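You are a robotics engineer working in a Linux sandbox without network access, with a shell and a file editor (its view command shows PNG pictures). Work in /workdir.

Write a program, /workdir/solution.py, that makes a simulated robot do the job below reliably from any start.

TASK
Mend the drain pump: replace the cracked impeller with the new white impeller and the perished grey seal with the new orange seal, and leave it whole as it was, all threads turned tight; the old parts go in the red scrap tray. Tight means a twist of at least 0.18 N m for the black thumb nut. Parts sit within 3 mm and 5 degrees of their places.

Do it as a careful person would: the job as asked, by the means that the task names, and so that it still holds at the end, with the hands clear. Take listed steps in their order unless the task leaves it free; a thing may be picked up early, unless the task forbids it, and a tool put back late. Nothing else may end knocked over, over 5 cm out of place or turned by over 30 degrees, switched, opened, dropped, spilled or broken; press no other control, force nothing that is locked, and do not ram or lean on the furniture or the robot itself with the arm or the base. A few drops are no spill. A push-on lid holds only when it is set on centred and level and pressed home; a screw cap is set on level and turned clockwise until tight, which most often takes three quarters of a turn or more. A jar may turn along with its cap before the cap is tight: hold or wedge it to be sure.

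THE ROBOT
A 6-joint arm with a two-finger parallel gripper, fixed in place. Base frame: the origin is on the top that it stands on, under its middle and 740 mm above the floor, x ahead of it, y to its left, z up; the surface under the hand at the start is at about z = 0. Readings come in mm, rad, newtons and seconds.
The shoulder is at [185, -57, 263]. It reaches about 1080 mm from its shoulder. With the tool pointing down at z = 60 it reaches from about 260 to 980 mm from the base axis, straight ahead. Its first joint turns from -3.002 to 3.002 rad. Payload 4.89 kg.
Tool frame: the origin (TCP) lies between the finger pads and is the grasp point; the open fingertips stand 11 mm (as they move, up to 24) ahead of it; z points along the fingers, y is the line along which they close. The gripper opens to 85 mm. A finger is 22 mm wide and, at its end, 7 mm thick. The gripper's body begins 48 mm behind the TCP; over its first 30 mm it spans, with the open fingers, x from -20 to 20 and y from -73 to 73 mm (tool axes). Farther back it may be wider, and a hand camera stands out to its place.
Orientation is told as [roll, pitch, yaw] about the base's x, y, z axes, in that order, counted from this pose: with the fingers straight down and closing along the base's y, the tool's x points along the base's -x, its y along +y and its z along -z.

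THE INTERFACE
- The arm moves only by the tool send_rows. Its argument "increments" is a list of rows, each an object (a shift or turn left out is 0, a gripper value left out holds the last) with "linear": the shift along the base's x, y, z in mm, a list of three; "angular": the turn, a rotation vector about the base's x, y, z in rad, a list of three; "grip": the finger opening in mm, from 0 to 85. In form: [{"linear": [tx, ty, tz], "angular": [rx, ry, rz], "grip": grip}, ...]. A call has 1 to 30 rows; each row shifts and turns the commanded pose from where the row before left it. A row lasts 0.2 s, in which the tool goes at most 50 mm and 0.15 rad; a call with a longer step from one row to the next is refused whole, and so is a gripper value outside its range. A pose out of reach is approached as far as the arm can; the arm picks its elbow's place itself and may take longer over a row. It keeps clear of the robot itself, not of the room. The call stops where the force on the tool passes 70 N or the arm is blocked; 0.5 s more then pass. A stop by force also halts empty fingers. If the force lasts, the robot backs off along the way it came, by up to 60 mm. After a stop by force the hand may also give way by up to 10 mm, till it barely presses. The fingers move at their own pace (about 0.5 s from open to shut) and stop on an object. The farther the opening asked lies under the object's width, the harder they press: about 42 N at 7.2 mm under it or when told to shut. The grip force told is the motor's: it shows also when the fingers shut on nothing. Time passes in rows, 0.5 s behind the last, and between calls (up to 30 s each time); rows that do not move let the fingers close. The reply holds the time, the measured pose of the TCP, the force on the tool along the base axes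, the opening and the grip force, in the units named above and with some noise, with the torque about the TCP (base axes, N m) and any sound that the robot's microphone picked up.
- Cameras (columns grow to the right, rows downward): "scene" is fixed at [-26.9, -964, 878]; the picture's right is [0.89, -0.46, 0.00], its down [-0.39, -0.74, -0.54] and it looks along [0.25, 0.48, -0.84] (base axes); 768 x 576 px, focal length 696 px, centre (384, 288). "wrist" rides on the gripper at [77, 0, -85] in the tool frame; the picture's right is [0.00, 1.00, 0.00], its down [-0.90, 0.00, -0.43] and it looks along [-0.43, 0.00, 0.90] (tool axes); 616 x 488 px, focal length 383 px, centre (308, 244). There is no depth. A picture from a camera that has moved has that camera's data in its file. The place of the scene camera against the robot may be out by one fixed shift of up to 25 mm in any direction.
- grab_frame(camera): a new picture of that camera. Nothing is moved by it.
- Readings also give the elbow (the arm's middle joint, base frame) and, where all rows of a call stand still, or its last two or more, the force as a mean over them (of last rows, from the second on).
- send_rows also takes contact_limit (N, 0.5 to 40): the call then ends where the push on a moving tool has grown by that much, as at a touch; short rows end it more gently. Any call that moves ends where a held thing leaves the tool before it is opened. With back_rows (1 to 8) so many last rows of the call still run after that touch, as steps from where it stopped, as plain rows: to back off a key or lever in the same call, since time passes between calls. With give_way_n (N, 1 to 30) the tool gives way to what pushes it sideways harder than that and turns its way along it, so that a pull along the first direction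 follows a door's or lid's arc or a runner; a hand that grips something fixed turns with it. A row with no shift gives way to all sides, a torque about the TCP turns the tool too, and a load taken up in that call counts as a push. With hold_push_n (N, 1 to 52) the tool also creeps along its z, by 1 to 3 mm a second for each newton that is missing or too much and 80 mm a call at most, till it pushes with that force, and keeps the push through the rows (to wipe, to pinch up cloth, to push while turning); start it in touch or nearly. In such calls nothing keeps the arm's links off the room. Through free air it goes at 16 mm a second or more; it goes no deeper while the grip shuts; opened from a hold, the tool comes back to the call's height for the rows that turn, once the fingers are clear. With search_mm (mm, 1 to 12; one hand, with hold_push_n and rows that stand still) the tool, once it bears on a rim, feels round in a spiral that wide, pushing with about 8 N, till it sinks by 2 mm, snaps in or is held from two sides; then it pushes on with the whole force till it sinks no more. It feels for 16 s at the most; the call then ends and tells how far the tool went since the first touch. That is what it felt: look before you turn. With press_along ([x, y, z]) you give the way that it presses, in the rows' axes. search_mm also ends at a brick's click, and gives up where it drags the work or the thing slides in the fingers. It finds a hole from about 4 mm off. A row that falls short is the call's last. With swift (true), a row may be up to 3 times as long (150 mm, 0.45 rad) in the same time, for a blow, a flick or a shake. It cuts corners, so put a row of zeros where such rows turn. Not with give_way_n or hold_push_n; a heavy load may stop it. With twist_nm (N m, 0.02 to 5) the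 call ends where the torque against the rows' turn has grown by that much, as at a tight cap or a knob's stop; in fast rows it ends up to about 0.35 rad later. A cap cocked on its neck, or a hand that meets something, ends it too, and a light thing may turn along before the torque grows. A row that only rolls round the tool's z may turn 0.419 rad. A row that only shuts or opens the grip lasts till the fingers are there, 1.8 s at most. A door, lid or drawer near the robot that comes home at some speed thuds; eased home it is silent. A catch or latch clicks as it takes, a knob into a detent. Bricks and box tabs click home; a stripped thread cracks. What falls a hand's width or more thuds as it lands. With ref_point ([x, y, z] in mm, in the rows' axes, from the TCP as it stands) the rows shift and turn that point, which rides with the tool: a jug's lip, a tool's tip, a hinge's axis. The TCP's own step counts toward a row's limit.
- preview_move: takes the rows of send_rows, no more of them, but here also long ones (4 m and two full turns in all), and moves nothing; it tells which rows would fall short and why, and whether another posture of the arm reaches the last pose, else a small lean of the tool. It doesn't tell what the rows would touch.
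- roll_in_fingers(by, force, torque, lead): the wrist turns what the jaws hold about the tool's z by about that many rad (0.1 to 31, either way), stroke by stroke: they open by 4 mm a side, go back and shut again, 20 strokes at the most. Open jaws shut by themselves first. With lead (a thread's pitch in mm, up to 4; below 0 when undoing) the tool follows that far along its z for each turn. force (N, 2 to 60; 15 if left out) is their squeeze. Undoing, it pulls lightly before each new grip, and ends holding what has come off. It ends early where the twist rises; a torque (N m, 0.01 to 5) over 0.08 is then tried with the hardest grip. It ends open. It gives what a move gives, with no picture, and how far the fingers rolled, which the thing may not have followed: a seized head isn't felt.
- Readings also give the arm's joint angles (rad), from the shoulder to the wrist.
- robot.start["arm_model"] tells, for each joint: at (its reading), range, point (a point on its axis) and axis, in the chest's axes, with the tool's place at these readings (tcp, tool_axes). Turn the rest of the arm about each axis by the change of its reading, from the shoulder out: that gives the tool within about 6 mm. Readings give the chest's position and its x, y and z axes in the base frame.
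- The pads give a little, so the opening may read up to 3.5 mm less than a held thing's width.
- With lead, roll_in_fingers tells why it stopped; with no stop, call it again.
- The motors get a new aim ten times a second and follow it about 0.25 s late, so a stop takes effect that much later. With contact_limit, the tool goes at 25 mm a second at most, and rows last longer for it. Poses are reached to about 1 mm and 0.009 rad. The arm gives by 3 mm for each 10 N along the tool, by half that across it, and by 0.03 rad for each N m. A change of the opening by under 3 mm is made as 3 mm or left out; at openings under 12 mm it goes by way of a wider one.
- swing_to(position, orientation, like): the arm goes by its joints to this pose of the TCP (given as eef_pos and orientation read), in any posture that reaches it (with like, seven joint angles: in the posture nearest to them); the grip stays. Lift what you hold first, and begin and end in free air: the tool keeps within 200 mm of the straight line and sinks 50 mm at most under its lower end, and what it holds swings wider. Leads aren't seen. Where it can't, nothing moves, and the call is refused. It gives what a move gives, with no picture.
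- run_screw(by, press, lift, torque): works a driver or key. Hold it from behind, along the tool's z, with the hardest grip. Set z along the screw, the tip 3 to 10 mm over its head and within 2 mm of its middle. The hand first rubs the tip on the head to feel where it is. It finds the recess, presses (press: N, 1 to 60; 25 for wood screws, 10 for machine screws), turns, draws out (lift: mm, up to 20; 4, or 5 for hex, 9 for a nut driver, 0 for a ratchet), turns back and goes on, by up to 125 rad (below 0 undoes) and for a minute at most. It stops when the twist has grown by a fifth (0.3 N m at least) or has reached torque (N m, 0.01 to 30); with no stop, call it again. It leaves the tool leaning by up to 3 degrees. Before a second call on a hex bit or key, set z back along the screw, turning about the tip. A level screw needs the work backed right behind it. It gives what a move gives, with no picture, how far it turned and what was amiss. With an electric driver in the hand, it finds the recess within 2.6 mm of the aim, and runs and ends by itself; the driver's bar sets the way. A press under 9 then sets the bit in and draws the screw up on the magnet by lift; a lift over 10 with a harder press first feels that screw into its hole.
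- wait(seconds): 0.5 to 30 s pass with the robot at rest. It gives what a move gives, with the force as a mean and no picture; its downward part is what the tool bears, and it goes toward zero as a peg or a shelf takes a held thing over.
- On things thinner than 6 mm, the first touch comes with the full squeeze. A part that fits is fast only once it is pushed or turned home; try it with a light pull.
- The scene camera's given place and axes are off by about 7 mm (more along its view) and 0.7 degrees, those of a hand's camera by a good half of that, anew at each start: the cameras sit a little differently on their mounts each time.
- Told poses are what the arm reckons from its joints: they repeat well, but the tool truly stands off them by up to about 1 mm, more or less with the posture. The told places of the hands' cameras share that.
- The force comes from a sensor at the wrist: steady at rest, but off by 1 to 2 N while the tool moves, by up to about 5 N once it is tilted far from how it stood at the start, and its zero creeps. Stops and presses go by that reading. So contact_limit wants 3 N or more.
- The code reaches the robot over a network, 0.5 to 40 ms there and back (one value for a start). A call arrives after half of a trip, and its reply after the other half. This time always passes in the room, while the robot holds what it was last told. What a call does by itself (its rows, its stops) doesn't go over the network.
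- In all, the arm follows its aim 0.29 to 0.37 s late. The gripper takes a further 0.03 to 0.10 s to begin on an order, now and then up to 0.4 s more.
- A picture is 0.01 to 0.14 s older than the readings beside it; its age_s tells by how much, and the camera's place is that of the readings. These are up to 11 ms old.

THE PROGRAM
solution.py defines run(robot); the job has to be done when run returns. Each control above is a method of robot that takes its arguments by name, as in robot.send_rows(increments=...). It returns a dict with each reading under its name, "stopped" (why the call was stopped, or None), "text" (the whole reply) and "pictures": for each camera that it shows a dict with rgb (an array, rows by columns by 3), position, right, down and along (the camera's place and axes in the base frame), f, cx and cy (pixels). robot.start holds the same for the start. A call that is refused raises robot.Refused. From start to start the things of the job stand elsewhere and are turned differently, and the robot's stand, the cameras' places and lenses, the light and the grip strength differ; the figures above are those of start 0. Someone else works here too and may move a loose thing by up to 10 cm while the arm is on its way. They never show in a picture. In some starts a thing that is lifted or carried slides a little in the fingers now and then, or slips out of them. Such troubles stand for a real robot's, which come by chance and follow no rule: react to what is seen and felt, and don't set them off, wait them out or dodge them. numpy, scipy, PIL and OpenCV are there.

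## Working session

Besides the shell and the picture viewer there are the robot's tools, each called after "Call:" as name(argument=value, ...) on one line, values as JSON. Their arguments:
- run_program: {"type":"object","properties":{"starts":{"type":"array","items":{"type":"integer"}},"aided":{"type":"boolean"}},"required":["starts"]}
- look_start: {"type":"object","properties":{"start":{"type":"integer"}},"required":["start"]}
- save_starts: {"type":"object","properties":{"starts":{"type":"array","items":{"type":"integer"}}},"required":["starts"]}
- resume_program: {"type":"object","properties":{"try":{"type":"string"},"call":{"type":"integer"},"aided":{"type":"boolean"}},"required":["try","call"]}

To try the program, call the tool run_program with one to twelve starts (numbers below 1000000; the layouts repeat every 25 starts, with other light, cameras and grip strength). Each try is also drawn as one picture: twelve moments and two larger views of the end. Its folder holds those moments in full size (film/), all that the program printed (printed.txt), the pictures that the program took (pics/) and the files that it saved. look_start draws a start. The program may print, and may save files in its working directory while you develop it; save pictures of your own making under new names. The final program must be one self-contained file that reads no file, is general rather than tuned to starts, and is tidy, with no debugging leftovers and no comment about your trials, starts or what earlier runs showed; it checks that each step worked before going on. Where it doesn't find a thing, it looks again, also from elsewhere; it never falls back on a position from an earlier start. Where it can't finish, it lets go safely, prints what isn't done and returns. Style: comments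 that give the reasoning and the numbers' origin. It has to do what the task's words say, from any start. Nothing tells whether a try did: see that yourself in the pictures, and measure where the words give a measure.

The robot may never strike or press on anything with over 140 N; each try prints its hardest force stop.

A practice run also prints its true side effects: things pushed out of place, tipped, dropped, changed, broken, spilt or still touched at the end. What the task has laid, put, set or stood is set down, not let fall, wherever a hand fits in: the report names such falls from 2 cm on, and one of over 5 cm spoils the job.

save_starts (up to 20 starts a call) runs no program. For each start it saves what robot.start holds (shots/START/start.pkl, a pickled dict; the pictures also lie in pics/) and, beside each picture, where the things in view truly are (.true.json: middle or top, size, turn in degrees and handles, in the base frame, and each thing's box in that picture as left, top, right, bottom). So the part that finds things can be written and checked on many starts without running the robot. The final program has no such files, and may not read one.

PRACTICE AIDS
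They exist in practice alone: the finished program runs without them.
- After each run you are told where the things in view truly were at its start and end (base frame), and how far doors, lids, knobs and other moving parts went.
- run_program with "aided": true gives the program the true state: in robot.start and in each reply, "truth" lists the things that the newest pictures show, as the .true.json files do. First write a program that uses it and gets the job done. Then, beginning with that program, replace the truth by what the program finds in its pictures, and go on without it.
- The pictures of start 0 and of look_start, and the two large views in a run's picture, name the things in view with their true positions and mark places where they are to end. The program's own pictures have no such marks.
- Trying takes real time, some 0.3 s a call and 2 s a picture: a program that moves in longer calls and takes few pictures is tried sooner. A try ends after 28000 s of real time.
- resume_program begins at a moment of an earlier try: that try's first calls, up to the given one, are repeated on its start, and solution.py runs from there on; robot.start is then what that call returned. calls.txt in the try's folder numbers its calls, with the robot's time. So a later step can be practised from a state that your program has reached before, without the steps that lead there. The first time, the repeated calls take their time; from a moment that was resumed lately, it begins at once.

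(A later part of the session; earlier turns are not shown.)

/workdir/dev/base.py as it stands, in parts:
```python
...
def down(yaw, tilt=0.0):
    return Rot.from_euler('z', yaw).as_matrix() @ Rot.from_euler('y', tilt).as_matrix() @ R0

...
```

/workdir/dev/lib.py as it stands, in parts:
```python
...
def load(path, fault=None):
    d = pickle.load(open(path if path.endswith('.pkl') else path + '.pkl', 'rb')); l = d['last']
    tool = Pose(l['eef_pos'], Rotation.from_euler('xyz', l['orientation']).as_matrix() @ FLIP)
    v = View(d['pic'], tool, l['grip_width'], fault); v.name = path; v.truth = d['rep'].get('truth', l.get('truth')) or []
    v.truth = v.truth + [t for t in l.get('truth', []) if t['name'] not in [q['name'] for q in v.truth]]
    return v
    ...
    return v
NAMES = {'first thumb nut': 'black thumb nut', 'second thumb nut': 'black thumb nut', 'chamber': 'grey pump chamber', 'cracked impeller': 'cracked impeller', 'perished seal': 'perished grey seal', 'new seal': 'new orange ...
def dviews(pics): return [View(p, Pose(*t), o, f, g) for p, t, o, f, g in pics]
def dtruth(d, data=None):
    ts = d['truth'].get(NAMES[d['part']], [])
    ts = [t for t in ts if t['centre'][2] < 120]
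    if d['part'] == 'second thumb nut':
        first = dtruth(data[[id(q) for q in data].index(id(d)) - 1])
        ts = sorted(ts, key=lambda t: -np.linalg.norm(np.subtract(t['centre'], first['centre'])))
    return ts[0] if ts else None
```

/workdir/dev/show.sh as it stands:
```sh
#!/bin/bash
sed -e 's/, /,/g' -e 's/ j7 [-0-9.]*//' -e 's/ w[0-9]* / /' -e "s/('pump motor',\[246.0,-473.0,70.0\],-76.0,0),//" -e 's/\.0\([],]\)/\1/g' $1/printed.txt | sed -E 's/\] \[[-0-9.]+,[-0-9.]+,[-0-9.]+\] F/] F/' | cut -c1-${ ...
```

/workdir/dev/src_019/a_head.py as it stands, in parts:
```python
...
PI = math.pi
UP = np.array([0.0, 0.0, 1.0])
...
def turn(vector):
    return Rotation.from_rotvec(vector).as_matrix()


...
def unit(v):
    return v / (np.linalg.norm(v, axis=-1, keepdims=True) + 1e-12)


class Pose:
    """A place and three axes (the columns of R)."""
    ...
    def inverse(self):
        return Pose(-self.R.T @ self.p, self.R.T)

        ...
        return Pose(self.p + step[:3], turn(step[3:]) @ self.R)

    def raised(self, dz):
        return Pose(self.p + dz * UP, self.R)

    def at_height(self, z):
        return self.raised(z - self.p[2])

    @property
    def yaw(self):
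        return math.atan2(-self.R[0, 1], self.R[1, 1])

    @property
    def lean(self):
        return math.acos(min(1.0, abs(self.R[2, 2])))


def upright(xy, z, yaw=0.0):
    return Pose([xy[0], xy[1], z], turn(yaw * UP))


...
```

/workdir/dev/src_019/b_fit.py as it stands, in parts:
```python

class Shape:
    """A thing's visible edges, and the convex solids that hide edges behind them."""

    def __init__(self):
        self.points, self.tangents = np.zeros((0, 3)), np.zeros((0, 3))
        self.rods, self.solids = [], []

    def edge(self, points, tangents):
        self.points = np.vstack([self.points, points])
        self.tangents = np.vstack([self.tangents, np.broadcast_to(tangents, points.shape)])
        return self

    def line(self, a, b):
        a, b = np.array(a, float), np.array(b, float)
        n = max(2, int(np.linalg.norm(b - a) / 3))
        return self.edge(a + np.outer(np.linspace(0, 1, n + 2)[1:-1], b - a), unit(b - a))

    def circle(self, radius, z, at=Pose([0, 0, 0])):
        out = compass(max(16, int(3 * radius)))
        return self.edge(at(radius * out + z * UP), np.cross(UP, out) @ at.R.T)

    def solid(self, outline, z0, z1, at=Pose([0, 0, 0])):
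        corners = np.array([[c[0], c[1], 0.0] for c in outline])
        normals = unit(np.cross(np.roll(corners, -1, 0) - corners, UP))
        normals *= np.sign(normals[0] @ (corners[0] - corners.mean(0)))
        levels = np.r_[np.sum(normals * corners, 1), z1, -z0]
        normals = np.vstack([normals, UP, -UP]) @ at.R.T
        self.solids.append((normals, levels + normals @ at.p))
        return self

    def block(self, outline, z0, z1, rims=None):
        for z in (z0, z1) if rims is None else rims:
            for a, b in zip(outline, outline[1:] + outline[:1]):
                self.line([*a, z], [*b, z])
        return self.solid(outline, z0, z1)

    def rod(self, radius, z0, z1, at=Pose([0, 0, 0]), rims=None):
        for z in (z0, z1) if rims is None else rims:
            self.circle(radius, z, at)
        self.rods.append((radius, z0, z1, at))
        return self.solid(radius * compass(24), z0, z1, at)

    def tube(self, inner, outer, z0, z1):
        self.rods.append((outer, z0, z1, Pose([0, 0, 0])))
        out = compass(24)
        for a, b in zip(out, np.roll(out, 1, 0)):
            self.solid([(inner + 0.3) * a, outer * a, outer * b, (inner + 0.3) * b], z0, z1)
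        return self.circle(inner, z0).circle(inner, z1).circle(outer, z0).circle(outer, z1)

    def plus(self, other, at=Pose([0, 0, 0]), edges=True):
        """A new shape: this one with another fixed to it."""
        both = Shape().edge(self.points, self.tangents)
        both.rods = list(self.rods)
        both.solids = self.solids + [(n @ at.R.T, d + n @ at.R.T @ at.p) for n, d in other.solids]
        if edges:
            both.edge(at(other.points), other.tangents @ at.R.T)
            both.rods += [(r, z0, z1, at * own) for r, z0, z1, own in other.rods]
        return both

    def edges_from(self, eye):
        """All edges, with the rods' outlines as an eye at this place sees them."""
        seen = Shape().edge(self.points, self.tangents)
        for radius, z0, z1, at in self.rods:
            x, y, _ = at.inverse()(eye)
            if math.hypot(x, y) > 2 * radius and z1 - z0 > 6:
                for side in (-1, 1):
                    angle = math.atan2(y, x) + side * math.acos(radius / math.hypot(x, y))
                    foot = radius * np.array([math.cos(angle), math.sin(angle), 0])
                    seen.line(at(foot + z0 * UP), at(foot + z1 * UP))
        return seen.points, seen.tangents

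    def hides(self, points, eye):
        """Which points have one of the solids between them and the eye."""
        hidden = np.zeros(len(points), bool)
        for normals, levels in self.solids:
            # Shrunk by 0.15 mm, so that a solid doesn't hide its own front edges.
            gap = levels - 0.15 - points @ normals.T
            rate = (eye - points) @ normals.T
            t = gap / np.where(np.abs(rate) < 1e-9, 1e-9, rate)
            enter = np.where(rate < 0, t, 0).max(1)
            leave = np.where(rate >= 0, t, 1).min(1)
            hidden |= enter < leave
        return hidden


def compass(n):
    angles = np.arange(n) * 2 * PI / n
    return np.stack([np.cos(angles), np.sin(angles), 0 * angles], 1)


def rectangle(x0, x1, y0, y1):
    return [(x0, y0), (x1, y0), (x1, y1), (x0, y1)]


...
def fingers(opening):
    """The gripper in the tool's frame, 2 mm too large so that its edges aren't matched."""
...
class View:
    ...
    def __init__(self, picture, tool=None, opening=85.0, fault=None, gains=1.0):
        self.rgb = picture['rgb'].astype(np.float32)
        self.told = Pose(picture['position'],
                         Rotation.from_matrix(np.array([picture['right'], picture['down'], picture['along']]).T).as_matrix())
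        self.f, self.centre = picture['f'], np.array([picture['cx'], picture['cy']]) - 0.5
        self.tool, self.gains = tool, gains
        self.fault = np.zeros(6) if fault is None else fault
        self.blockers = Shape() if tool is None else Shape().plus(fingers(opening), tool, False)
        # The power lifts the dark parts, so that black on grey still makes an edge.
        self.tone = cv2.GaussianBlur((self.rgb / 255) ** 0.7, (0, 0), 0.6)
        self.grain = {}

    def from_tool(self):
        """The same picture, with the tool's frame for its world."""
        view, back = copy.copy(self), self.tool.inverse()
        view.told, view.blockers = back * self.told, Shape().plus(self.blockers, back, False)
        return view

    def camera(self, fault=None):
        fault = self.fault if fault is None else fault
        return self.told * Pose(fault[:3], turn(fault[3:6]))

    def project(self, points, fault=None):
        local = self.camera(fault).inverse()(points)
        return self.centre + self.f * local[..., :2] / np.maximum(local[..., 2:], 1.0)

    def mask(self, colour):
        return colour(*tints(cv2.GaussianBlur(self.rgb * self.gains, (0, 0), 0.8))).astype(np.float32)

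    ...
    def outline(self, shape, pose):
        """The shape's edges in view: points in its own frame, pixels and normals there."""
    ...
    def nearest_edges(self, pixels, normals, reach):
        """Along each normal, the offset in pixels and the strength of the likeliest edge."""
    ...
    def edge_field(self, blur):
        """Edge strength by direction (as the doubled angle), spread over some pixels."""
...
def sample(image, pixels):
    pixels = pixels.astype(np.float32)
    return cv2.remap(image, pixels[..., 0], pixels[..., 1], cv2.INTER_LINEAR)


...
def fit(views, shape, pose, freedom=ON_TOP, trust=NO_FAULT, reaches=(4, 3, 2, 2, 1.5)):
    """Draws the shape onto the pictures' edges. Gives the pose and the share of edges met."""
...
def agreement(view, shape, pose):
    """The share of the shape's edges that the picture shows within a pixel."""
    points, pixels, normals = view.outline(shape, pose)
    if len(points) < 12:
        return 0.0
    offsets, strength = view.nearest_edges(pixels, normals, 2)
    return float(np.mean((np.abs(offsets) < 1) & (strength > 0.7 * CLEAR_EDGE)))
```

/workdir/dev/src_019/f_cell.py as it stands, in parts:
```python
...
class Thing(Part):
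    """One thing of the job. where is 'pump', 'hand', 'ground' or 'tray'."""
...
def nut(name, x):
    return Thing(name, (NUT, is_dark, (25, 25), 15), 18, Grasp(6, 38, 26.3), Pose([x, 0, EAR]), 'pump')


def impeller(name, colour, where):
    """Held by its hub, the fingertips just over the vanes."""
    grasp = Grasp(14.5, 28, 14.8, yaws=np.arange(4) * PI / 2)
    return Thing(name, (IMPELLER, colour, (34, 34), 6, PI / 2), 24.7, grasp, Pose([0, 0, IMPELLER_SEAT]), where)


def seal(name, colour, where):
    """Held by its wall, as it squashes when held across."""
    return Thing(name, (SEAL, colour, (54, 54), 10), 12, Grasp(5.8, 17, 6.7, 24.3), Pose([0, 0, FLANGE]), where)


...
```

View /tmp/m.png

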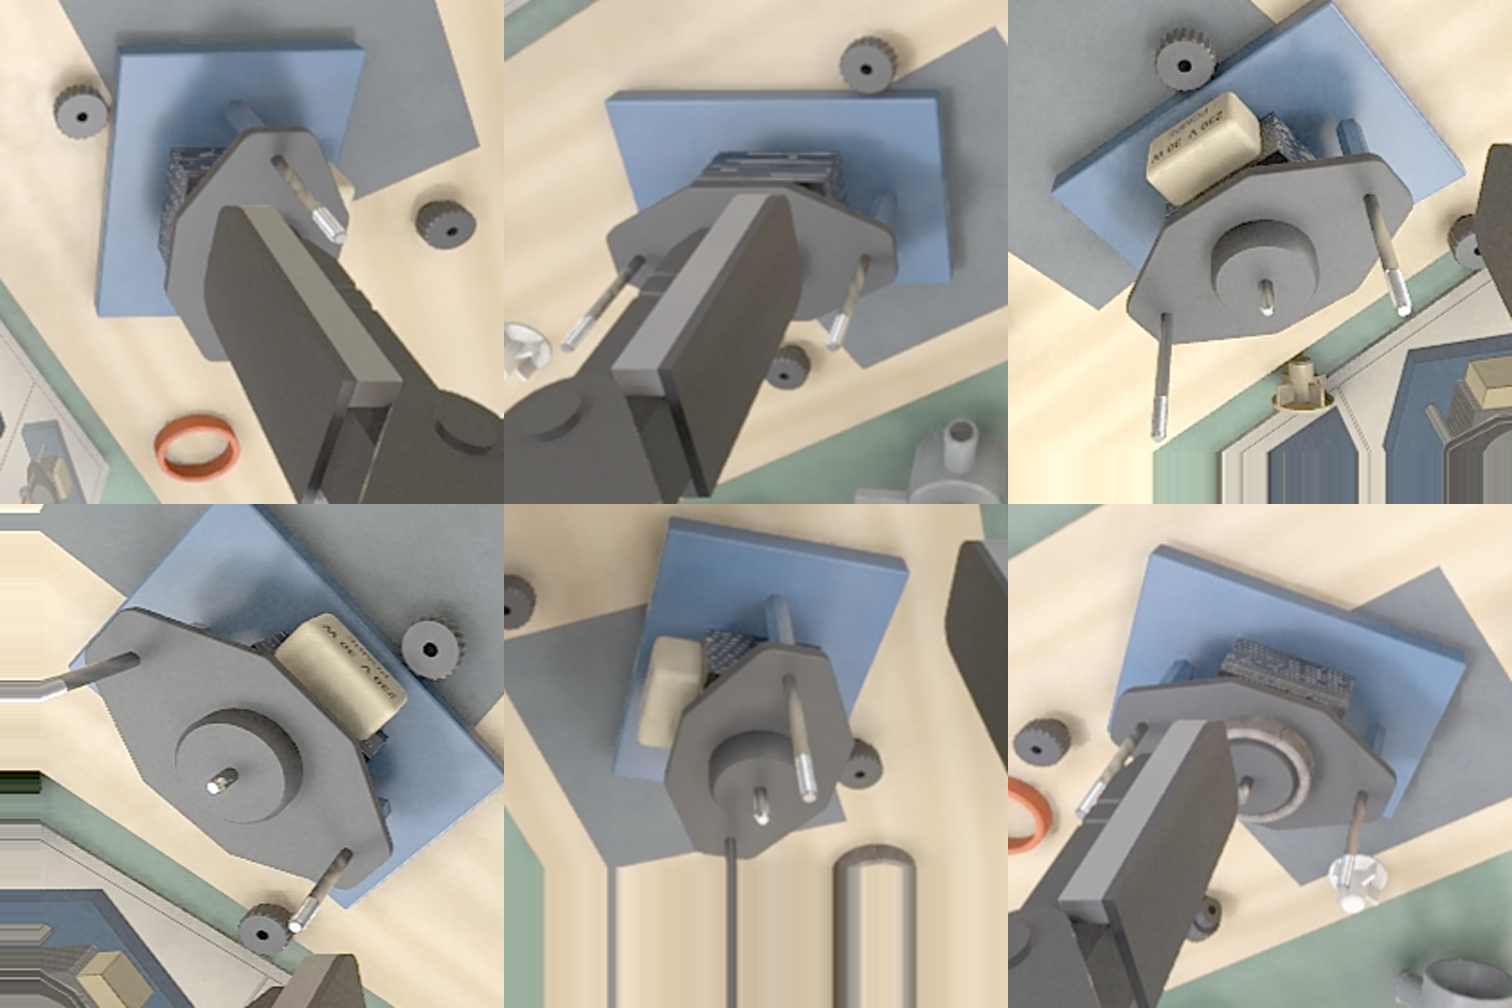

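```bash
cd /workdir; python3 - <<'EOF'
import re
def sub(path, old, new, count=1):
    s = open(path).read(); assert s.count(old) >= 1, (path, old); open(path, 'w').write(s.replace(old, new, count))
a = 'src/a_head.py'
sub(a, '''    @property
    def lean(self):
        return math.acos(min(1.0, abs(self.R[2, 2])))
''', '''    @property
    def tilt(self):
        """A thing's angle from standing upright."""
        return math.acos(np.clip(self.R[2, 2], -1, 1))

    @property
    def lean(self):
        """The tool's angle from pointing straight down."""
        return PI - self.tilt
''')
sub(a, '''    def at_height(self, z):''', '''    def ahead(self, mm):
        """Shifted along its own z."""
        return Pose(self(mm * UP), self.R)

    def at_height(self, z):''')
b = 'src/b_fit.py'
s = open(b).read()
start = s.index('class Shape:'); end = s.index('def compass(n):')
s = s[:start] + '''class Shape:
    """A thing's visible edges, and the convex solids that make up its body."""

    def __init__(self):
        self.points = self.tangents = self.corners = self.normals = np.zeros((0, 3))
        self.levels, self.firsts = np.zeros(0), np.zeros(0, int)  # the solids' faces, and where each solid's begin
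        self.rods = []

    def edge(self, points, tangents):
        self.points = np.vstack([self.points, points])
        self.tangents = np.vstack([self.tangents, np.broadcast_to(tangents, points.shape)])
        return self

    def line(self, a, b):
        a, b = np.array(a, float), np.array(b, float)
        n = max(2, int(np.linalg.norm(b - a) / 3))
        return self.edge(a + np.outer(np.linspace(0, 1, n + 2)[1:-1], b - a), unit(b - a))

    def circle(self, radius, z, at=ORIGIN):
        out = compass(max(16, int(3 * radius)))
        return self.edge(at(radius * out + z * UP), np.cross(UP, out) @ at.R.T)

    def body(self, corners, normals, levels, firsts, at):
        self.firsts = np.r_[self.firsts, firsts + len(self.levels)]
        self.corners = np.vstack([self.corners, at(corners)])
        self.normals = np.vstack([self.normals, normals @ at.R.T])
        self.levels = np.r_[self.levels, levels + normals @ at.R.T @ at.p]
        return self

    def solid(self, outline, z0, z1, at=ORIGIN):
        flat = np.array([[c[0], c[1], 0.0] for c in outline])
        sides = unit(np.cross(np.roll(flat, -1, 0) - flat, UP))
        sides *= np.sign(sides[0] @ (flat[0] - flat.mean(0)))
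        return self.body(np.vstack([flat + z0 * UP, flat + z1 * UP]), np.vstack([sides, UP, -UP]),
                         np.r_[np.sum(sides * flat, 1), z1, -z0], 0, at)

    def block(self, outline, z0, z1):
        for z in (z0, z1):
            for a, b in zip(outline, outline[1:] + outline[:1]):
                self.line([*a, z], [*b, z])
        return self.solid(outline, z0, z1)

    def rod(self, radius, z0, z1, at=ORIGIN, rims=None):
        for z in (z0, z1) if rims is None else rims:
            self.circle(radius, z, at)
        self.rods = self.rods + [(radius, z0, z1, at)]
        return self.solid(radius * compass(24), z0, z1, at)

    def tube(self, inner, outer, z0, z1):
        self.rods = self.rods + [(outer, z0, z1, ORIGIN)]
        out = compass(24)
        for a, b in zip(out, np.roll(out, 1, 0)):
            self.solid([(inner + 0.3) * a, outer * a, outer * b, (inner + 0.3) * b], z0, z1)
        return self.circle(inner, z0).circle(inner, z1).circle(outer, z0).circle(outer, z1)

    def plus(self, other, at=ORIGIN):
        """A new shape: this one with another fixed to it."""
        both = copy.copy(self).edge(at(other.points), other.tangents @ at.R.T)
        both.rods = self.rods + [(r, z0, z1, at * own) for r, z0, z1, own in other.rods]
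        return both.body(other.corners, other.normals, other.levels, other.firsts, at)

    def edges_from(self, eye):
        """All edges, with the rods' outlines as an eye at this place sees them."""
        seen = Shape().edge(self.points, self.tangents)
        for radius, z0, z1, at in self.rods:
            x, y, _ = at.inverse()(eye)
            if math.hypot(x, y) > 2 * radius and z1 - z0 > 6:
                for side in (-1, 1):
                    angle = math.atan2(y, x) + side * math.acos(radius / math.hypot(x, y))
                    foot = radius * np.array([math.cos(angle), math.sin(angle), 0])
                    seen.line(at(foot + z0 * UP), at(foot + z1 * UP))
        return seen.points, seen.tangents

    def hides(self, points, eye):
        """Which points have one of the solids between them and the eye."""
        # Shrunk by 0.15 mm, so that a solid doesn't hide its own front edges.
        gap = self.levels - 0.15 - points @ self.normals.T
        rate = (eye - points) @ self.normals.T
        t = gap / np.where(np.abs(rate) < 1e-9, 1e-9, rate)
        enter = np.maximum.reduceat(np.where(rate < 0, t, 0), self.firsts, 1)
        leave = np.minimum.reduceat(np.where(rate >= 0, t, 1), self.firsts, 1)
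        return np.any(enter < leave, 1)

    def gaps(self, points):
        """About how far the points are from the body; below 0 inside it."""
        return np.maximum.reduceat(points @ self.normals.T - self.levels, self.firsts, 1).min(1)


''' + s[end:]
s = s.replace('Shape().plus(fingers(opening), tool, False)', 'Shape().plus(fingers(opening), tool)').replace('Shape().plus(self.blockers, back, False)', 'Shape().plus(self.blockers, back)')
open(b, 'w').write(s)
sub(a, '''def upright(xy''', '''ORIGIN = Pose([0, 0, 0])


def upright(xy''')
EOF
cat > /tmp/a.py <<'EOF'
exec(open('/workdir/dev/lib.py').read())
print(Shape().hides(np.zeros((3, 3)), UP))
data = pickle.load(open('/workdir/dev/drops.pkl', 'rb'))
# nut boss and impeller underside dimensions
for i in (14, 48, 49, 56):
    d = data[i]; t = dtruth(d, data); views = dviews(d['pics'])
    base = Shape().rod(13.55, 7.3, 16.6).circle(3.1, 0)
    pose = Pose(t['centre'], turn([PI, 0, 0])).ahead(-9)
    pose, share = fit(views, base, pose, (3, 3, 0, 0, 0, 0))
    out = []
    for r in np.arange(7, 10.1, 0.25):
        for z in (0, 0.5, 1.0, 1.5):
            ms = [v.nearest_edges(*v.outline(Shape().circle(r, z), pose)[1:], 2) for v in views]
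            out.append((np.mean(np.concatenate([np.exp(-(o / 0.5) ** 2) * np.minimum(s, 0.05) for o, s in ms])), r, z))
    print(i, pose.p, share, sorted(out)[-3:])
EOF
python3 /tmp/a.py
```

```text
[False False False]
14 [ 218.98 -409.27   27.  ] 0.7787592475163813 [(np.float64(0.021590143978758237), np.float64(8.25), 1.0), (np.float64(0.021879874586331796), np.float64(8.25), 0), (np.float64(0.022797068361643247), np.float64(8.25), 0.5)]
48 [ 195.28 -354.43   27.  ] 0.7572844007609385 [(np.float64(0.017680434997677436), np.float64(8.5), 1.0), (np.float64(0.017893260835238206), np.float64(8.5), 0.5), (np.float64(0.018563543947374736), np.float64(8.25), 1.5)]
49 [ 430.63 -474.14   18.  ] 0.8422893948900414 [(np.float64(0.025396245437701807), np.float64(8.25), 1.0), (np.float64(0.02560877076063361), np.float64(8.5), 0), (np.float64(0.026684231081906287), np.float64(8.5), 0.5)]
56 [ 150.32 -516.87   27.  ] 0.9366470761093153 [(np.float64(0.026899877543884648), np.float64(8.25), 0.5), (np.float64(0.027850165957866945), np.float64(8.5), 0), (np.float64(0.03243716478846896), np.float64(8.25), 0)]
```

```bash
cd /workdir; cat > src/c_models.py <<'EOF'


# The things as measured in the wrist camera's pictures, in mm. Each has its origin in the middle
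# of its underside, save the motor, whose heights count from the table. The studs lie along the
# pump's x, the outlet points along its -y.
BOARD, FLANGE, BOSS, SHAFT, EAR, STUD_TOP, STUD_X = 9.0, 75.0, 85.0, 104.0, 117.0, 131.0, 54.0
IMPELLER_SEAT, TRAY_FLOOR = 88.0, 4.0
THREAD = 6.0  # a nut rises by this much before its thread lets go
LEAD = 1.0  # and by this much in one turn

# What is round in the chamber and in an impeller; the search begins with that.
POT = Shape().rod(33.1, 0, 39.8).rod(15.1, 42, 69.8, rims=[69.8]).circle(12.2, 69.8)
HUB = Shape().rod(19.1, 0, 1.8).rod(7.55, 1.8, 22.7, rims=[22.7]).circle(6.3, 24.7)
NUT = Shape().rod(13.55, 7.3, 16.6).rod(8.35, 0.3, 7.3, rims=[0.3]).circle(3.1, 0).circle(3.1, 18)
SEAL = Shape().tube(23.3, 27.85, 1.6, 11.4)


def make_motor():
    shape = Shape().block(rectangle(-84.9, 84.9, -59.8, 59.8), BOARD, 23)
    half = [(68, -14), (68, 14), (22, 40), (-22, 40)]
    shape.block(half + [(-x, -y) for x, y in half], 70, 73.8)
    shape.solid(rectangle(-28, 28, -53, -20), 25, 62).solid(rectangle(-33, 33, -25, 25), 21, 70)
    shape.rod(22.7, FLANGE, 84.8, rims=[84.8]).solid(3 * compass(6), BOSS, SHAFT)
    for x in (-STUD_X, STUD_X):
        shape.rod(2.8, FLANGE, 129.5, Pose([x, 0, 0]), rims=[129.5])
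    return shape


def make_chamber():
    shape = Shape().plus(POT)
    for side in (-1, 1):
        ear = [(side * 34, -12), (side * 66.2, -12), (side * 66.2, 12), (side * 34, 12)]
        shape.solid(ear, 35, 41.8).circle(4.1, 41.8, Pose([side * STUD_X, 0, 0]))
        for z in (35, 41.8):
            for a, b in zip(ear, ear[1:]):
                shape.line([*a, z], [*b, z])
    outlet = Pose([0, 0, 24.8], turn([PI / 2, 0, 0]))
    return shape.rod(10.1, 33, 54, outlet, rims=[]).solid(11 * compass(24), 54, 59, outlet).circle(9.7, 60.1, outlet)


def make_impeller():
    shape, vane = HUB, Shape().solid(rectangle(7, 18.7, -1.2, 1.2), 2, 12.4)
    for y in (-1.2, 1.2):
        vane.line([7.5, y, 12.4], [18.7, y, 12.4]).line([18.7, y, 2.6], [18.7, y, 12.4])
    for k in range(4):
        shape = shape.plus(vane, upright((0, 0), 0, k * PI / 2))
    return shape


def make_tray():
    shape = Shape().solid(rectangle(-72, 72, -57, 57), 0, TRAY_FLOOR)
    for k, (along, out) in enumerate([(75, 60), (60, 75)] * 2):
        wall = Shape().solid(rectangle(-along, along, out - 2.4, out), 0, 27.1)
        for y in (out - 2.4, out):
            wall.line([13 - along, y, 27.1], [along - 13, y, 27.1])  # the corners are rounded
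        shape = shape.plus(wall, upright((0, 0), 0, k * PI / 2))
    return shape


MOTOR, CHAMBER, IMPELLER, TRAY = make_motor(), make_chamber(), make_impeller(), make_tray()
EOF
cat > dev/t12.py <<'EOF'
exec(open('/workdir/dev/lib.py').read())
import time
cv2.setNumThreads(1)
data = pickle.load(open('/workdir/dev/drops.pkl', 'rb'))
BOX = 80
def axis_ways():
    for tilt in np.arange(9) * PI / 8:
        for heading in np.linspace(0, 2 * PI, max(1, round(16 * math.sin(tilt))), endpoint=False):
            yield turn(heading * UP) @ turn([0, tilt, 0])
def support(field, pixels, normals):
    (nx, ny), seen = normals.T, sample(field, pixels)
    return (seen[..., 0] * (nx * nx - ny * ny) + seen[..., 1] * 2 * nx * ny).mean(1)
def hunt(views, part, middle):
    step = 0.12 * part.core.rods[0][0]
    across, up = (np.arange(-reach, reach + step, step) for reach in (BOX / 2, 14))
    spots = middle + np.stack(np.meshgrid(across, across, up), -1).reshape(-1, 3)
    poses = [Pose(middle, axes).ahead(-part.top / 2) for axes in axis_ways()]
    scores = np.zeros((len(poses), len(spots)), np.float32)
    for view in views:
        pixel = step * view.f / np.linalg.norm(view.camera().p - middle)
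        shifts, index = np.unique(np.round((view.project(spots) - view.project(middle)) / pixel) @ [1, 1j], return_inverse=True)
        shifts = pixel * np.stack([shifts.real, shifts.imag], 1)[:, None]
        field = view.edge_field(round(0.7 * pixel, 1)) * view.near[..., None]
        bare = copy.copy(view); bare.blockers = Shape()
        for k, pose in enumerate(poses):
            _, pixels, normals = bare.outline(part.core, pose)
            if len(pixels) < 12: continue
            every = max(1, len(pixels) // 40)
            scores[k] += support(field, pixels[::every] + shifts, normals[::every])[index] / len(views)
    order = np.argsort(-scores.max(1))[:6]
    return [(scores[k].max(), Pose(poses[k].p + spots[scores[k].argmax()] - middle, poses[k].R)) for k in order]
def shares(views, shape, pose):
    n = np.array([len(v.outline(shape, pose)[0]) for v in views]); a = np.array([agreement(v, shape, pose) for v in views])
    return float(a @ n / max(1, n.sum())), n
def coloured(views, part, pose):
    hits = []
    for v in views:
        _, px, n = v.outline(part.shape, pose)
        if len(px): hits.append(sample(v.near, px[None])[0])
    return float(np.mean(np.concatenate(hits))) if hits else 0.0
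def refine(views, part, pose):
    pose, _ = fit(views, part.core, pose, (3, 3, 3, 0.2, 0.2, 0.2), reaches=(5, 4, 3, 2))
    if part.period:
        step = 5 / part.radius
        turns = [pose * upright((0, 0), 0, a) for a in np.arange(0, part.period, step)]
        def sup(p):
            t = 0
            for v in views:
                _, px, n = v.outline(part.shape, p)
                if len(px): t += support(v.edge_field(2.0), px[None], n)[0]
            return t
        pose = max(turns, key=sup)
    pose, _ = fit(views, part.shape, pose, (2, 2, 2, 0.1, 0.1, 0.1))
    return pose
PARTS = {'first thumb nut': nut('n', 0), 'second thumb nut': nut('n', 0), 'chamber': Thing('chamber', (CHAMBER, is_grey, (100, 60), 40, 2 * PI), 70), 'cracked impeller': impeller('i', is_stained, ''), 'new impeller': impeller('i', is_pale, ''), 'perished seal': seal('s', is_dark, ''), 'new seal': seal('s', is_orange, '')}
for k, p in PARTS.items(): p.core = POT if k == 'chamber' else HUB if 'imp' in k else p.shape
if __name__ == '__main__':
  for i in eval(sys.argv[1]):
    d = data[i]; t = dtruth(d, data); views = dviews(d['pics']); part = PARTS[d['part']]
    if t is None: t = dict(centre=[0, 0, -700], tilt=0)
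    pt = [q['truth']['pump motor'][0] for q in data if q['run'] == d['run'] and 'pump motor' in q['truth']][0]
    ppose = upright(pt['centre'], 0, math.radians(pt['yaw'])); pshape = MOTOR.plus(CHAMBER, Pose([0, 0, FLANGE])) if 'nut' in d['part'] else MOTOR
    for v in views:
        v.blockers = v.blockers.plus(pshape, ppose); v.near = cv2.dilate(v.mask(part.colour), np.ones((7, 7), np.uint8))
    t0 = time.time(); res = []
    tiles = sorted([np.array([x, y]) * BOX for x in range(-2, 3) for y in range(-2, 3) if abs(x * y) < 4], key=np.linalg.norm)
    for off in tiles:
        for rank, (sc, pose) in enumerate(hunt(views, part, np.r_[d['xy'] + off, BOARD + part.top / 2 + 4])):
            if sc < 0.05: continue
            pose = refine(views, part, pose); sh, n = shares(views, part.shape, pose)
            c = pose([0, -13.5 if d['part'] == 'chamber' else 0, part.top / 2]); tl = math.degrees(pose.tilt)
            dt = min(abs(tl - t['tilt']), abs(180 - tl - t['tilt']) if 'seal' in d['part'] else 999)
            res.append((sh, sc, np.linalg.norm(c - t['centre']), dt, rank, coloured(views, part, pose), n.tolist(), np.round(c).tolist(), round(tl)))
    others = [q['centre'] for q in d['truth'].get(NAMES[d['part']], []) if q is not t and 'nut' in d['part']]
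    res = [r for r in res if all(np.linalg.norm(np.subtract(r[7], o)) > 12 for o in others)]
    f = lambda r: 'sh%.2f sc%.2f d%.1f dt%.0f r%d col%.2f %s %s t%d' % r
    good = sorted([r for r in res if r[2] < 4 and r[3] < 10], reverse=True); bad = sorted([r for r in res if not (r[2] < 4 and r[3] < 10)], reverse=True)
    print(i, d['part'], t['centre'], t['tilt'], '%.0fs' % (time.time() - t0), '\n   GOOD', f(good[0]) if good else None, '\n   BAD ', f(bad[0]) if bad else None, '| far sc %.2f' % max([r[1] for r in bad if r[2] > 30] or [0]), flush=True)
EOF
export OMP_NUM_THREADS=1 OPENBLAS_NUM_THREADS=1; (timeout 560 python3 dev/t12.py 'range(0,14)' > /tmp/o1 2>&1 &  timeout 560 python3 dev/t12.py 'range(14,28)' > /tmp/o2 2>&1; wait); cat /tmp/o1 /tmp/o2
```

```text
0 first thumb nut [650.0, -254.0, 14.0] 90 32s 
   GOOD None 
   BAD  sh0.63 sc0.19 d247.8 dt29 r2 col0.87 [100, 81, 0, 84] [459.0, -411.0, 11.0] t61 | far sc 0.34
1 second thumb nut [561.0, -148.0, 12.0] 50 33s 
   GOOD sh0.80 sc0.32 d0.3 dt1 r3 col1.00 [97, 92, 82, 90] [561.0, -148.0, 12.0] t49 
   BAD  sh0.92 sc0.18 d126.3 dt22 r3 col0.99 [24, 27, 0, 0] [564.0, -273.0, 29.0] t72 | far sc 0.36
2 chamber [324.0, -406.0, 42.0] 9 38s 
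   GOOD sh0.92 sc0.22 d0.6 dt0 r1 col0.95 [384, 329, 315, 371] [324.0, -405.0, 42.0] t9 
   BAD  sh0.36 sc0.07 d258.4 dt52 r3 col1.00 [213, 199, 68, 0] [124.0, -570.0, 45.0] t61 | far sc 0.10
3 cracked impeller [661.0, -410.0, 21.0] 0 22s 
   GOOD sh0.91 sc0.34 d0.7 dt0 r0 col1.00 [160, 156, 168, 165] [662.0, -410.0, 21.0] t0 
   BAD  sh1.00 sc0.19 d163.6 dt90 r3 col1.00 [23, 0, 0, 0] [523.0, -323.0, 36.0] t90 | far sc 0.33
4 perished seal [539.0, -466.0, 35.0] 141 19s 
   GOOD sh0.91 sc0.40 d0.8 dt0 r4 col0.99 [236, 235, 232, 235] [539.0, -466.0, 34.0] t39 
   BAD  sh0.68 sc0.40 d1.8 dt11 r3 col0.95 [235, 235, 235, 233] [539.0, -465.0, 34.0] t152 | far sc 0.31
5 new seal [572.0, -486.0, 28.0] 159 17s 
   GOOD sh0.90 sc0.54 d0.7 dt1 r0 col1.00 [231, 207, 235, 237] [572.0, -486.0, 29.0] t160 
   BAD  sh0.58 sc0.51 d10.8 dt0 r4 col0.95 [224, 221, 235, 236] [574.0, -489.0, 38.0] t159 | far sc 0.33
6 new impeller [582.0, -552.0, 26.0] 121 18s 
   GOOD sh0.86 sc0.17 d0.9 dt1 r1 col0.98 [127, 136, 124, 122] [583.0, -551.0, 26.0] t122 
   BAD  sh0.84 sc0.09 d248.2 dt62 r3 col0.29 [30, 0, 32, 31] [519.0, -312.0, 44.0] t59 | far sc 0.25
7 first thumb nut [394.0, -508.0, 18.0] 0 31s 
   GOOD sh0.89 sc0.49 d0.6 dt4 r5 col1.00 [82, 83, 75, 75] [394.0, -508.0, 19.0] t4 
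   BAD  sh0.79 sc0.22 d72.5 dt111 r3 col1.00 [5, 0, 0, 34] [361.0, -445.0, 31.0] t111 | far sc 0.34
8 second thumb nut [238.0, -352.0, 18.0] 0 31s 
   GOOD sh0.89 sc0.56 d0.7 dt3 r1 col1.00 [77, 82, 76, 76] [238.0, -352.0, 19.0] t3 
   BAD  sh0.69 sc0.24 d87.7 dt92 r5 col0.86 [42, 43, 38, 10] [309.0, -400.0, 38.0] t92 | far sc 0.33
9 chamber [106.0, -403.0, 35.0] 0 40s 
   GOOD sh0.90 sc0.27 d0.4 dt0 r0 col0.98 [288, 355, 313, 398] [106.0, -403.0, 35.0] t0 
   BAD  sh0.62 sc0.08 d231.1 dt84 r0 col0.90 [0, 56, 4, 0] [-115.0, -464.0, 62.0] t84 | far sc 0.21
10 cracked impeller [254.0, -640.0, 25.0] 0 21s 
   GOOD sh0.85 sc0.37 d1.4 dt0 r0 col0.91 [156, 164, 164, 153] [255.0, -639.0, 26.0] t0 
   BAD  sh0.81 sc0.30 d22.0 dt178 r5 col0.85 [94, 94, 91, 93] [255.0, -639.0, 3.0] t178 | far sc 0.35
11 perished seal [393.0, -624.0, 15.0] 0 21s 
   GOOD sh0.90 sc0.55 d0.8 dt1 r0 col0.93 [233, 233, 236, 234] [393.0, -623.0, 15.0] t1 
   BAD  sh0.86 sc0.15 d198.2 dt51 r5 col0.93 [28, 0, 0, 29] [362.0, -428.0, 26.0] t129 | far sc 0.36
12 new seal [293.0, -635.0, 33.0] 147 18s 
   GOOD sh0.91 sc0.55 d0.3 dt1 r0 col1.00 [233, 236, 236, 232] [293.0, -635.0, 33.0] t148 
   BAD  sh0.65 sc0.53 d1.5 dt19 r5 col1.00 [233, 234, 230, 233] [293.0, -635.0, 32.0] t14 | far sc 0.37
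13 new impeller [364.0, -224.0, 21.0] 0 17s 
   GOOD sh0.90 sc0.38 d1.6 dt0 r0 col1.00 [156, 160, 167, 156] [364.0, -224.0, 23.0] t0 
   BAD  sh0.97 sc0.23 d20.7 dt178 r5 col1.00 [97, 93, 96, 93] [363.0, -224.0, 0.0] t178 | far sc 0.23
14 first thumb nut [219.0, -410.0, 18.0] 180 33s 
   GOOD sh0.79 sc0.42 d1.7 dt0 r0 col1.00 [112, 101, 100, 111] [219.0, -409.0, 20.0] t180 
   BAD  sh0.81 sc0.42 d4.2 dt173 r1 col1.00 [83, 74, 82, 83] [219.0, -410.0, 14.0] t7 | far sc 0.33
15 second thumb nut [161.0, -365.0, 23.0] 90 32s 
   GOOD sh0.72 sc0.34 d1.4 dt4 r1 col1.00 [94, 84, 83, 94] [161.0, -364.0, 22.0] t86 
   BAD  sh0.84 sc0.16 d219.5 dt20 r2 col0.48 [39, 0, 38, 0] [379.0, -340.0, 19.0] t70 | far sc 0.30
16 chamber [132.0, -465.0, 35.0] 0 37s 
   GOOD sh0.92 sc0.23 d0.6 dt0 r0 col0.95 [316, 340, 386, 390] [132.0, -465.0, 35.0] t0 
   BAD  sh0.85 sc0.25 d27.4 dt0 r0 col0.88 [315, 338, 390, 395] [105.0, -460.0, 35.0] t0 | far sc 0.19
17 cracked impeller [196.0, -332.0, 21.0] 0 21s 
   GOOD sh0.90 sc0.36 d0.8 dt0 r0 col1.00 [157, 156, 171, 168] [196.0, -331.0, 21.0] t0 
   BAD  sh0.96 sc0.23 d23.3 dt179 r3 col1.00 [95, 94, 92, 94] [196.0, -331.0, -2.0] t179 | far sc 0.36
18 perished seal [295.0, -305.0, 24.0] 158 20s 
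   GOOD sh0.96 sc0.38 d0.8 dt1 r0 col0.99 [222, 235, 236, 232] [295.0, -305.0, 23.0] t21 
   BAD  sh0.51 sc0.25 d274.1 dt42 r0 col0.83 [0, 169, 167, 176] [462.0, -522.0, 34.0] t64 | far sc 0.31
19 new seal [306.0, -553.0, 15.0] 0 20s 
   GOOD sh0.94 sc0.70 d1.2 dt0 r1 col1.00 [235, 225, 231, 236] [306.0, -553.0, 16.0] t180 
   BAD  sh0.72 sc0.67 d1.1 dt13 r5 col1.00 [232, 222, 232, 237] [307.0, -553.0, 14.0] t167 | far sc 0.35
20 new impeller [318.0, -243.0, 21.0] 0 18s 
   GOOD sh0.88 sc0.25 d0.8 dt0 r4 col1.00 [153, 155, 180, 171] [318.0, -243.0, 22.0] t0 
   BAD  sh0.96 sc0.27 d21.7 dt178 r1 col1.00 [98, 93, 103, 96] [318.0, -243.0, -1.0] t178 | far sc 0.24
21 first thumb nut [322.0, -364.0, 18.0] 0 32s 
   GOOD sh0.90 sc0.58 d0.7 dt1 r0 col1.00 [77, 75, 75, 83] [323.0, -364.0, 18.0] t1 
   BAD  sh0.89 sc0.18 d192.1 dt76 r0 col1.00 [0, 0, 15, 12] [355.0, -553.0, 34.0] t76 | far sc 0.27
22 second thumb nut [361.0, -423.0, 18.0] 0 32s 
   GOOD sh0.89 sc0.48 d1.2 dt1 r2 col1.00 [76, 80, 82, 77] [362.0, -422.0, 18.0] t1 
   BAD  sh0.83 sc0.17 d126.4 dt73 r0 col0.95 [34, 42, 0, 0] [353.0, -549.0, 28.0] t73 | far sc 0.30
23 chamber [2.0, -371.0, 35.0] 0 35s 
   GOOD sh0.93 sc0.16 d0.7 dt0 r0 col0.94 [392, 37, 396, 397] [3.0, -371.0, 35.0] t0 
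   BAD  sh0.43 sc0.18 d3.2 dt15 r0 col0.84 [359, 19, 386, 407] [1.0, -368.0, 37.0] t15 | far sc 0.13
24 cracked impeller [402.0, -681.0, 21.0] 0 21s 
   GOOD sh0.95 sc0.29 d1.5 dt0 r0 col1.00 [156, 164, 161, 156] [403.0, -680.0, 21.0] t0 
   BAD  sh1.00 sc0.19 d169.9 dt90 r3 col1.00 [37, 0, 0, 0] [287.0, -558.0, 39.0] t90 | far sc 0.30
25 perished seal [288.0, -280.0, 15.0] 0 20s 
   GOOD sh0.75 sc0.54 d3.0 dt8 r1 col0.97 [236, 231, 247, 237] [288.0, -279.0, 12.0] t172 
   BAD  sh0.76 sc0.52 d6.6 dt10 r2 col0.96 [235, 232, 237, 236] [288.0, -280.0, 8.0] t10 | far sc 0.28
26 new seal [166.0, -614.0, 15.0] 0 17s 
   GOOD sh0.95 sc0.66 d0.9 dt1 r1 col1.00 [232, 232, 237, 234] [166.0, -614.0, 16.0] t179 
   BAD  sh0.59 sc0.28 d100.4 dt69 r4 col0.54 [221, 163, 119, 223] [244.0, -677.0, 18.0] t69 | far sc 0.33
27 new impeller [243.0, -382.0, 21.0] 0 20s 
   GOOD sh0.92 sc0.23 d0.8 dt0 r3 col1.00 [158, 155, 170, 168] [244.0, -382.0, 21.0] t0 
   BAD  sh0.98 sc0.21 d22.3 dt179 r4 col1.00 [96, 94, 94, 92] [244.0, -382.0, -1.0] t179 | far sc 0.37
```

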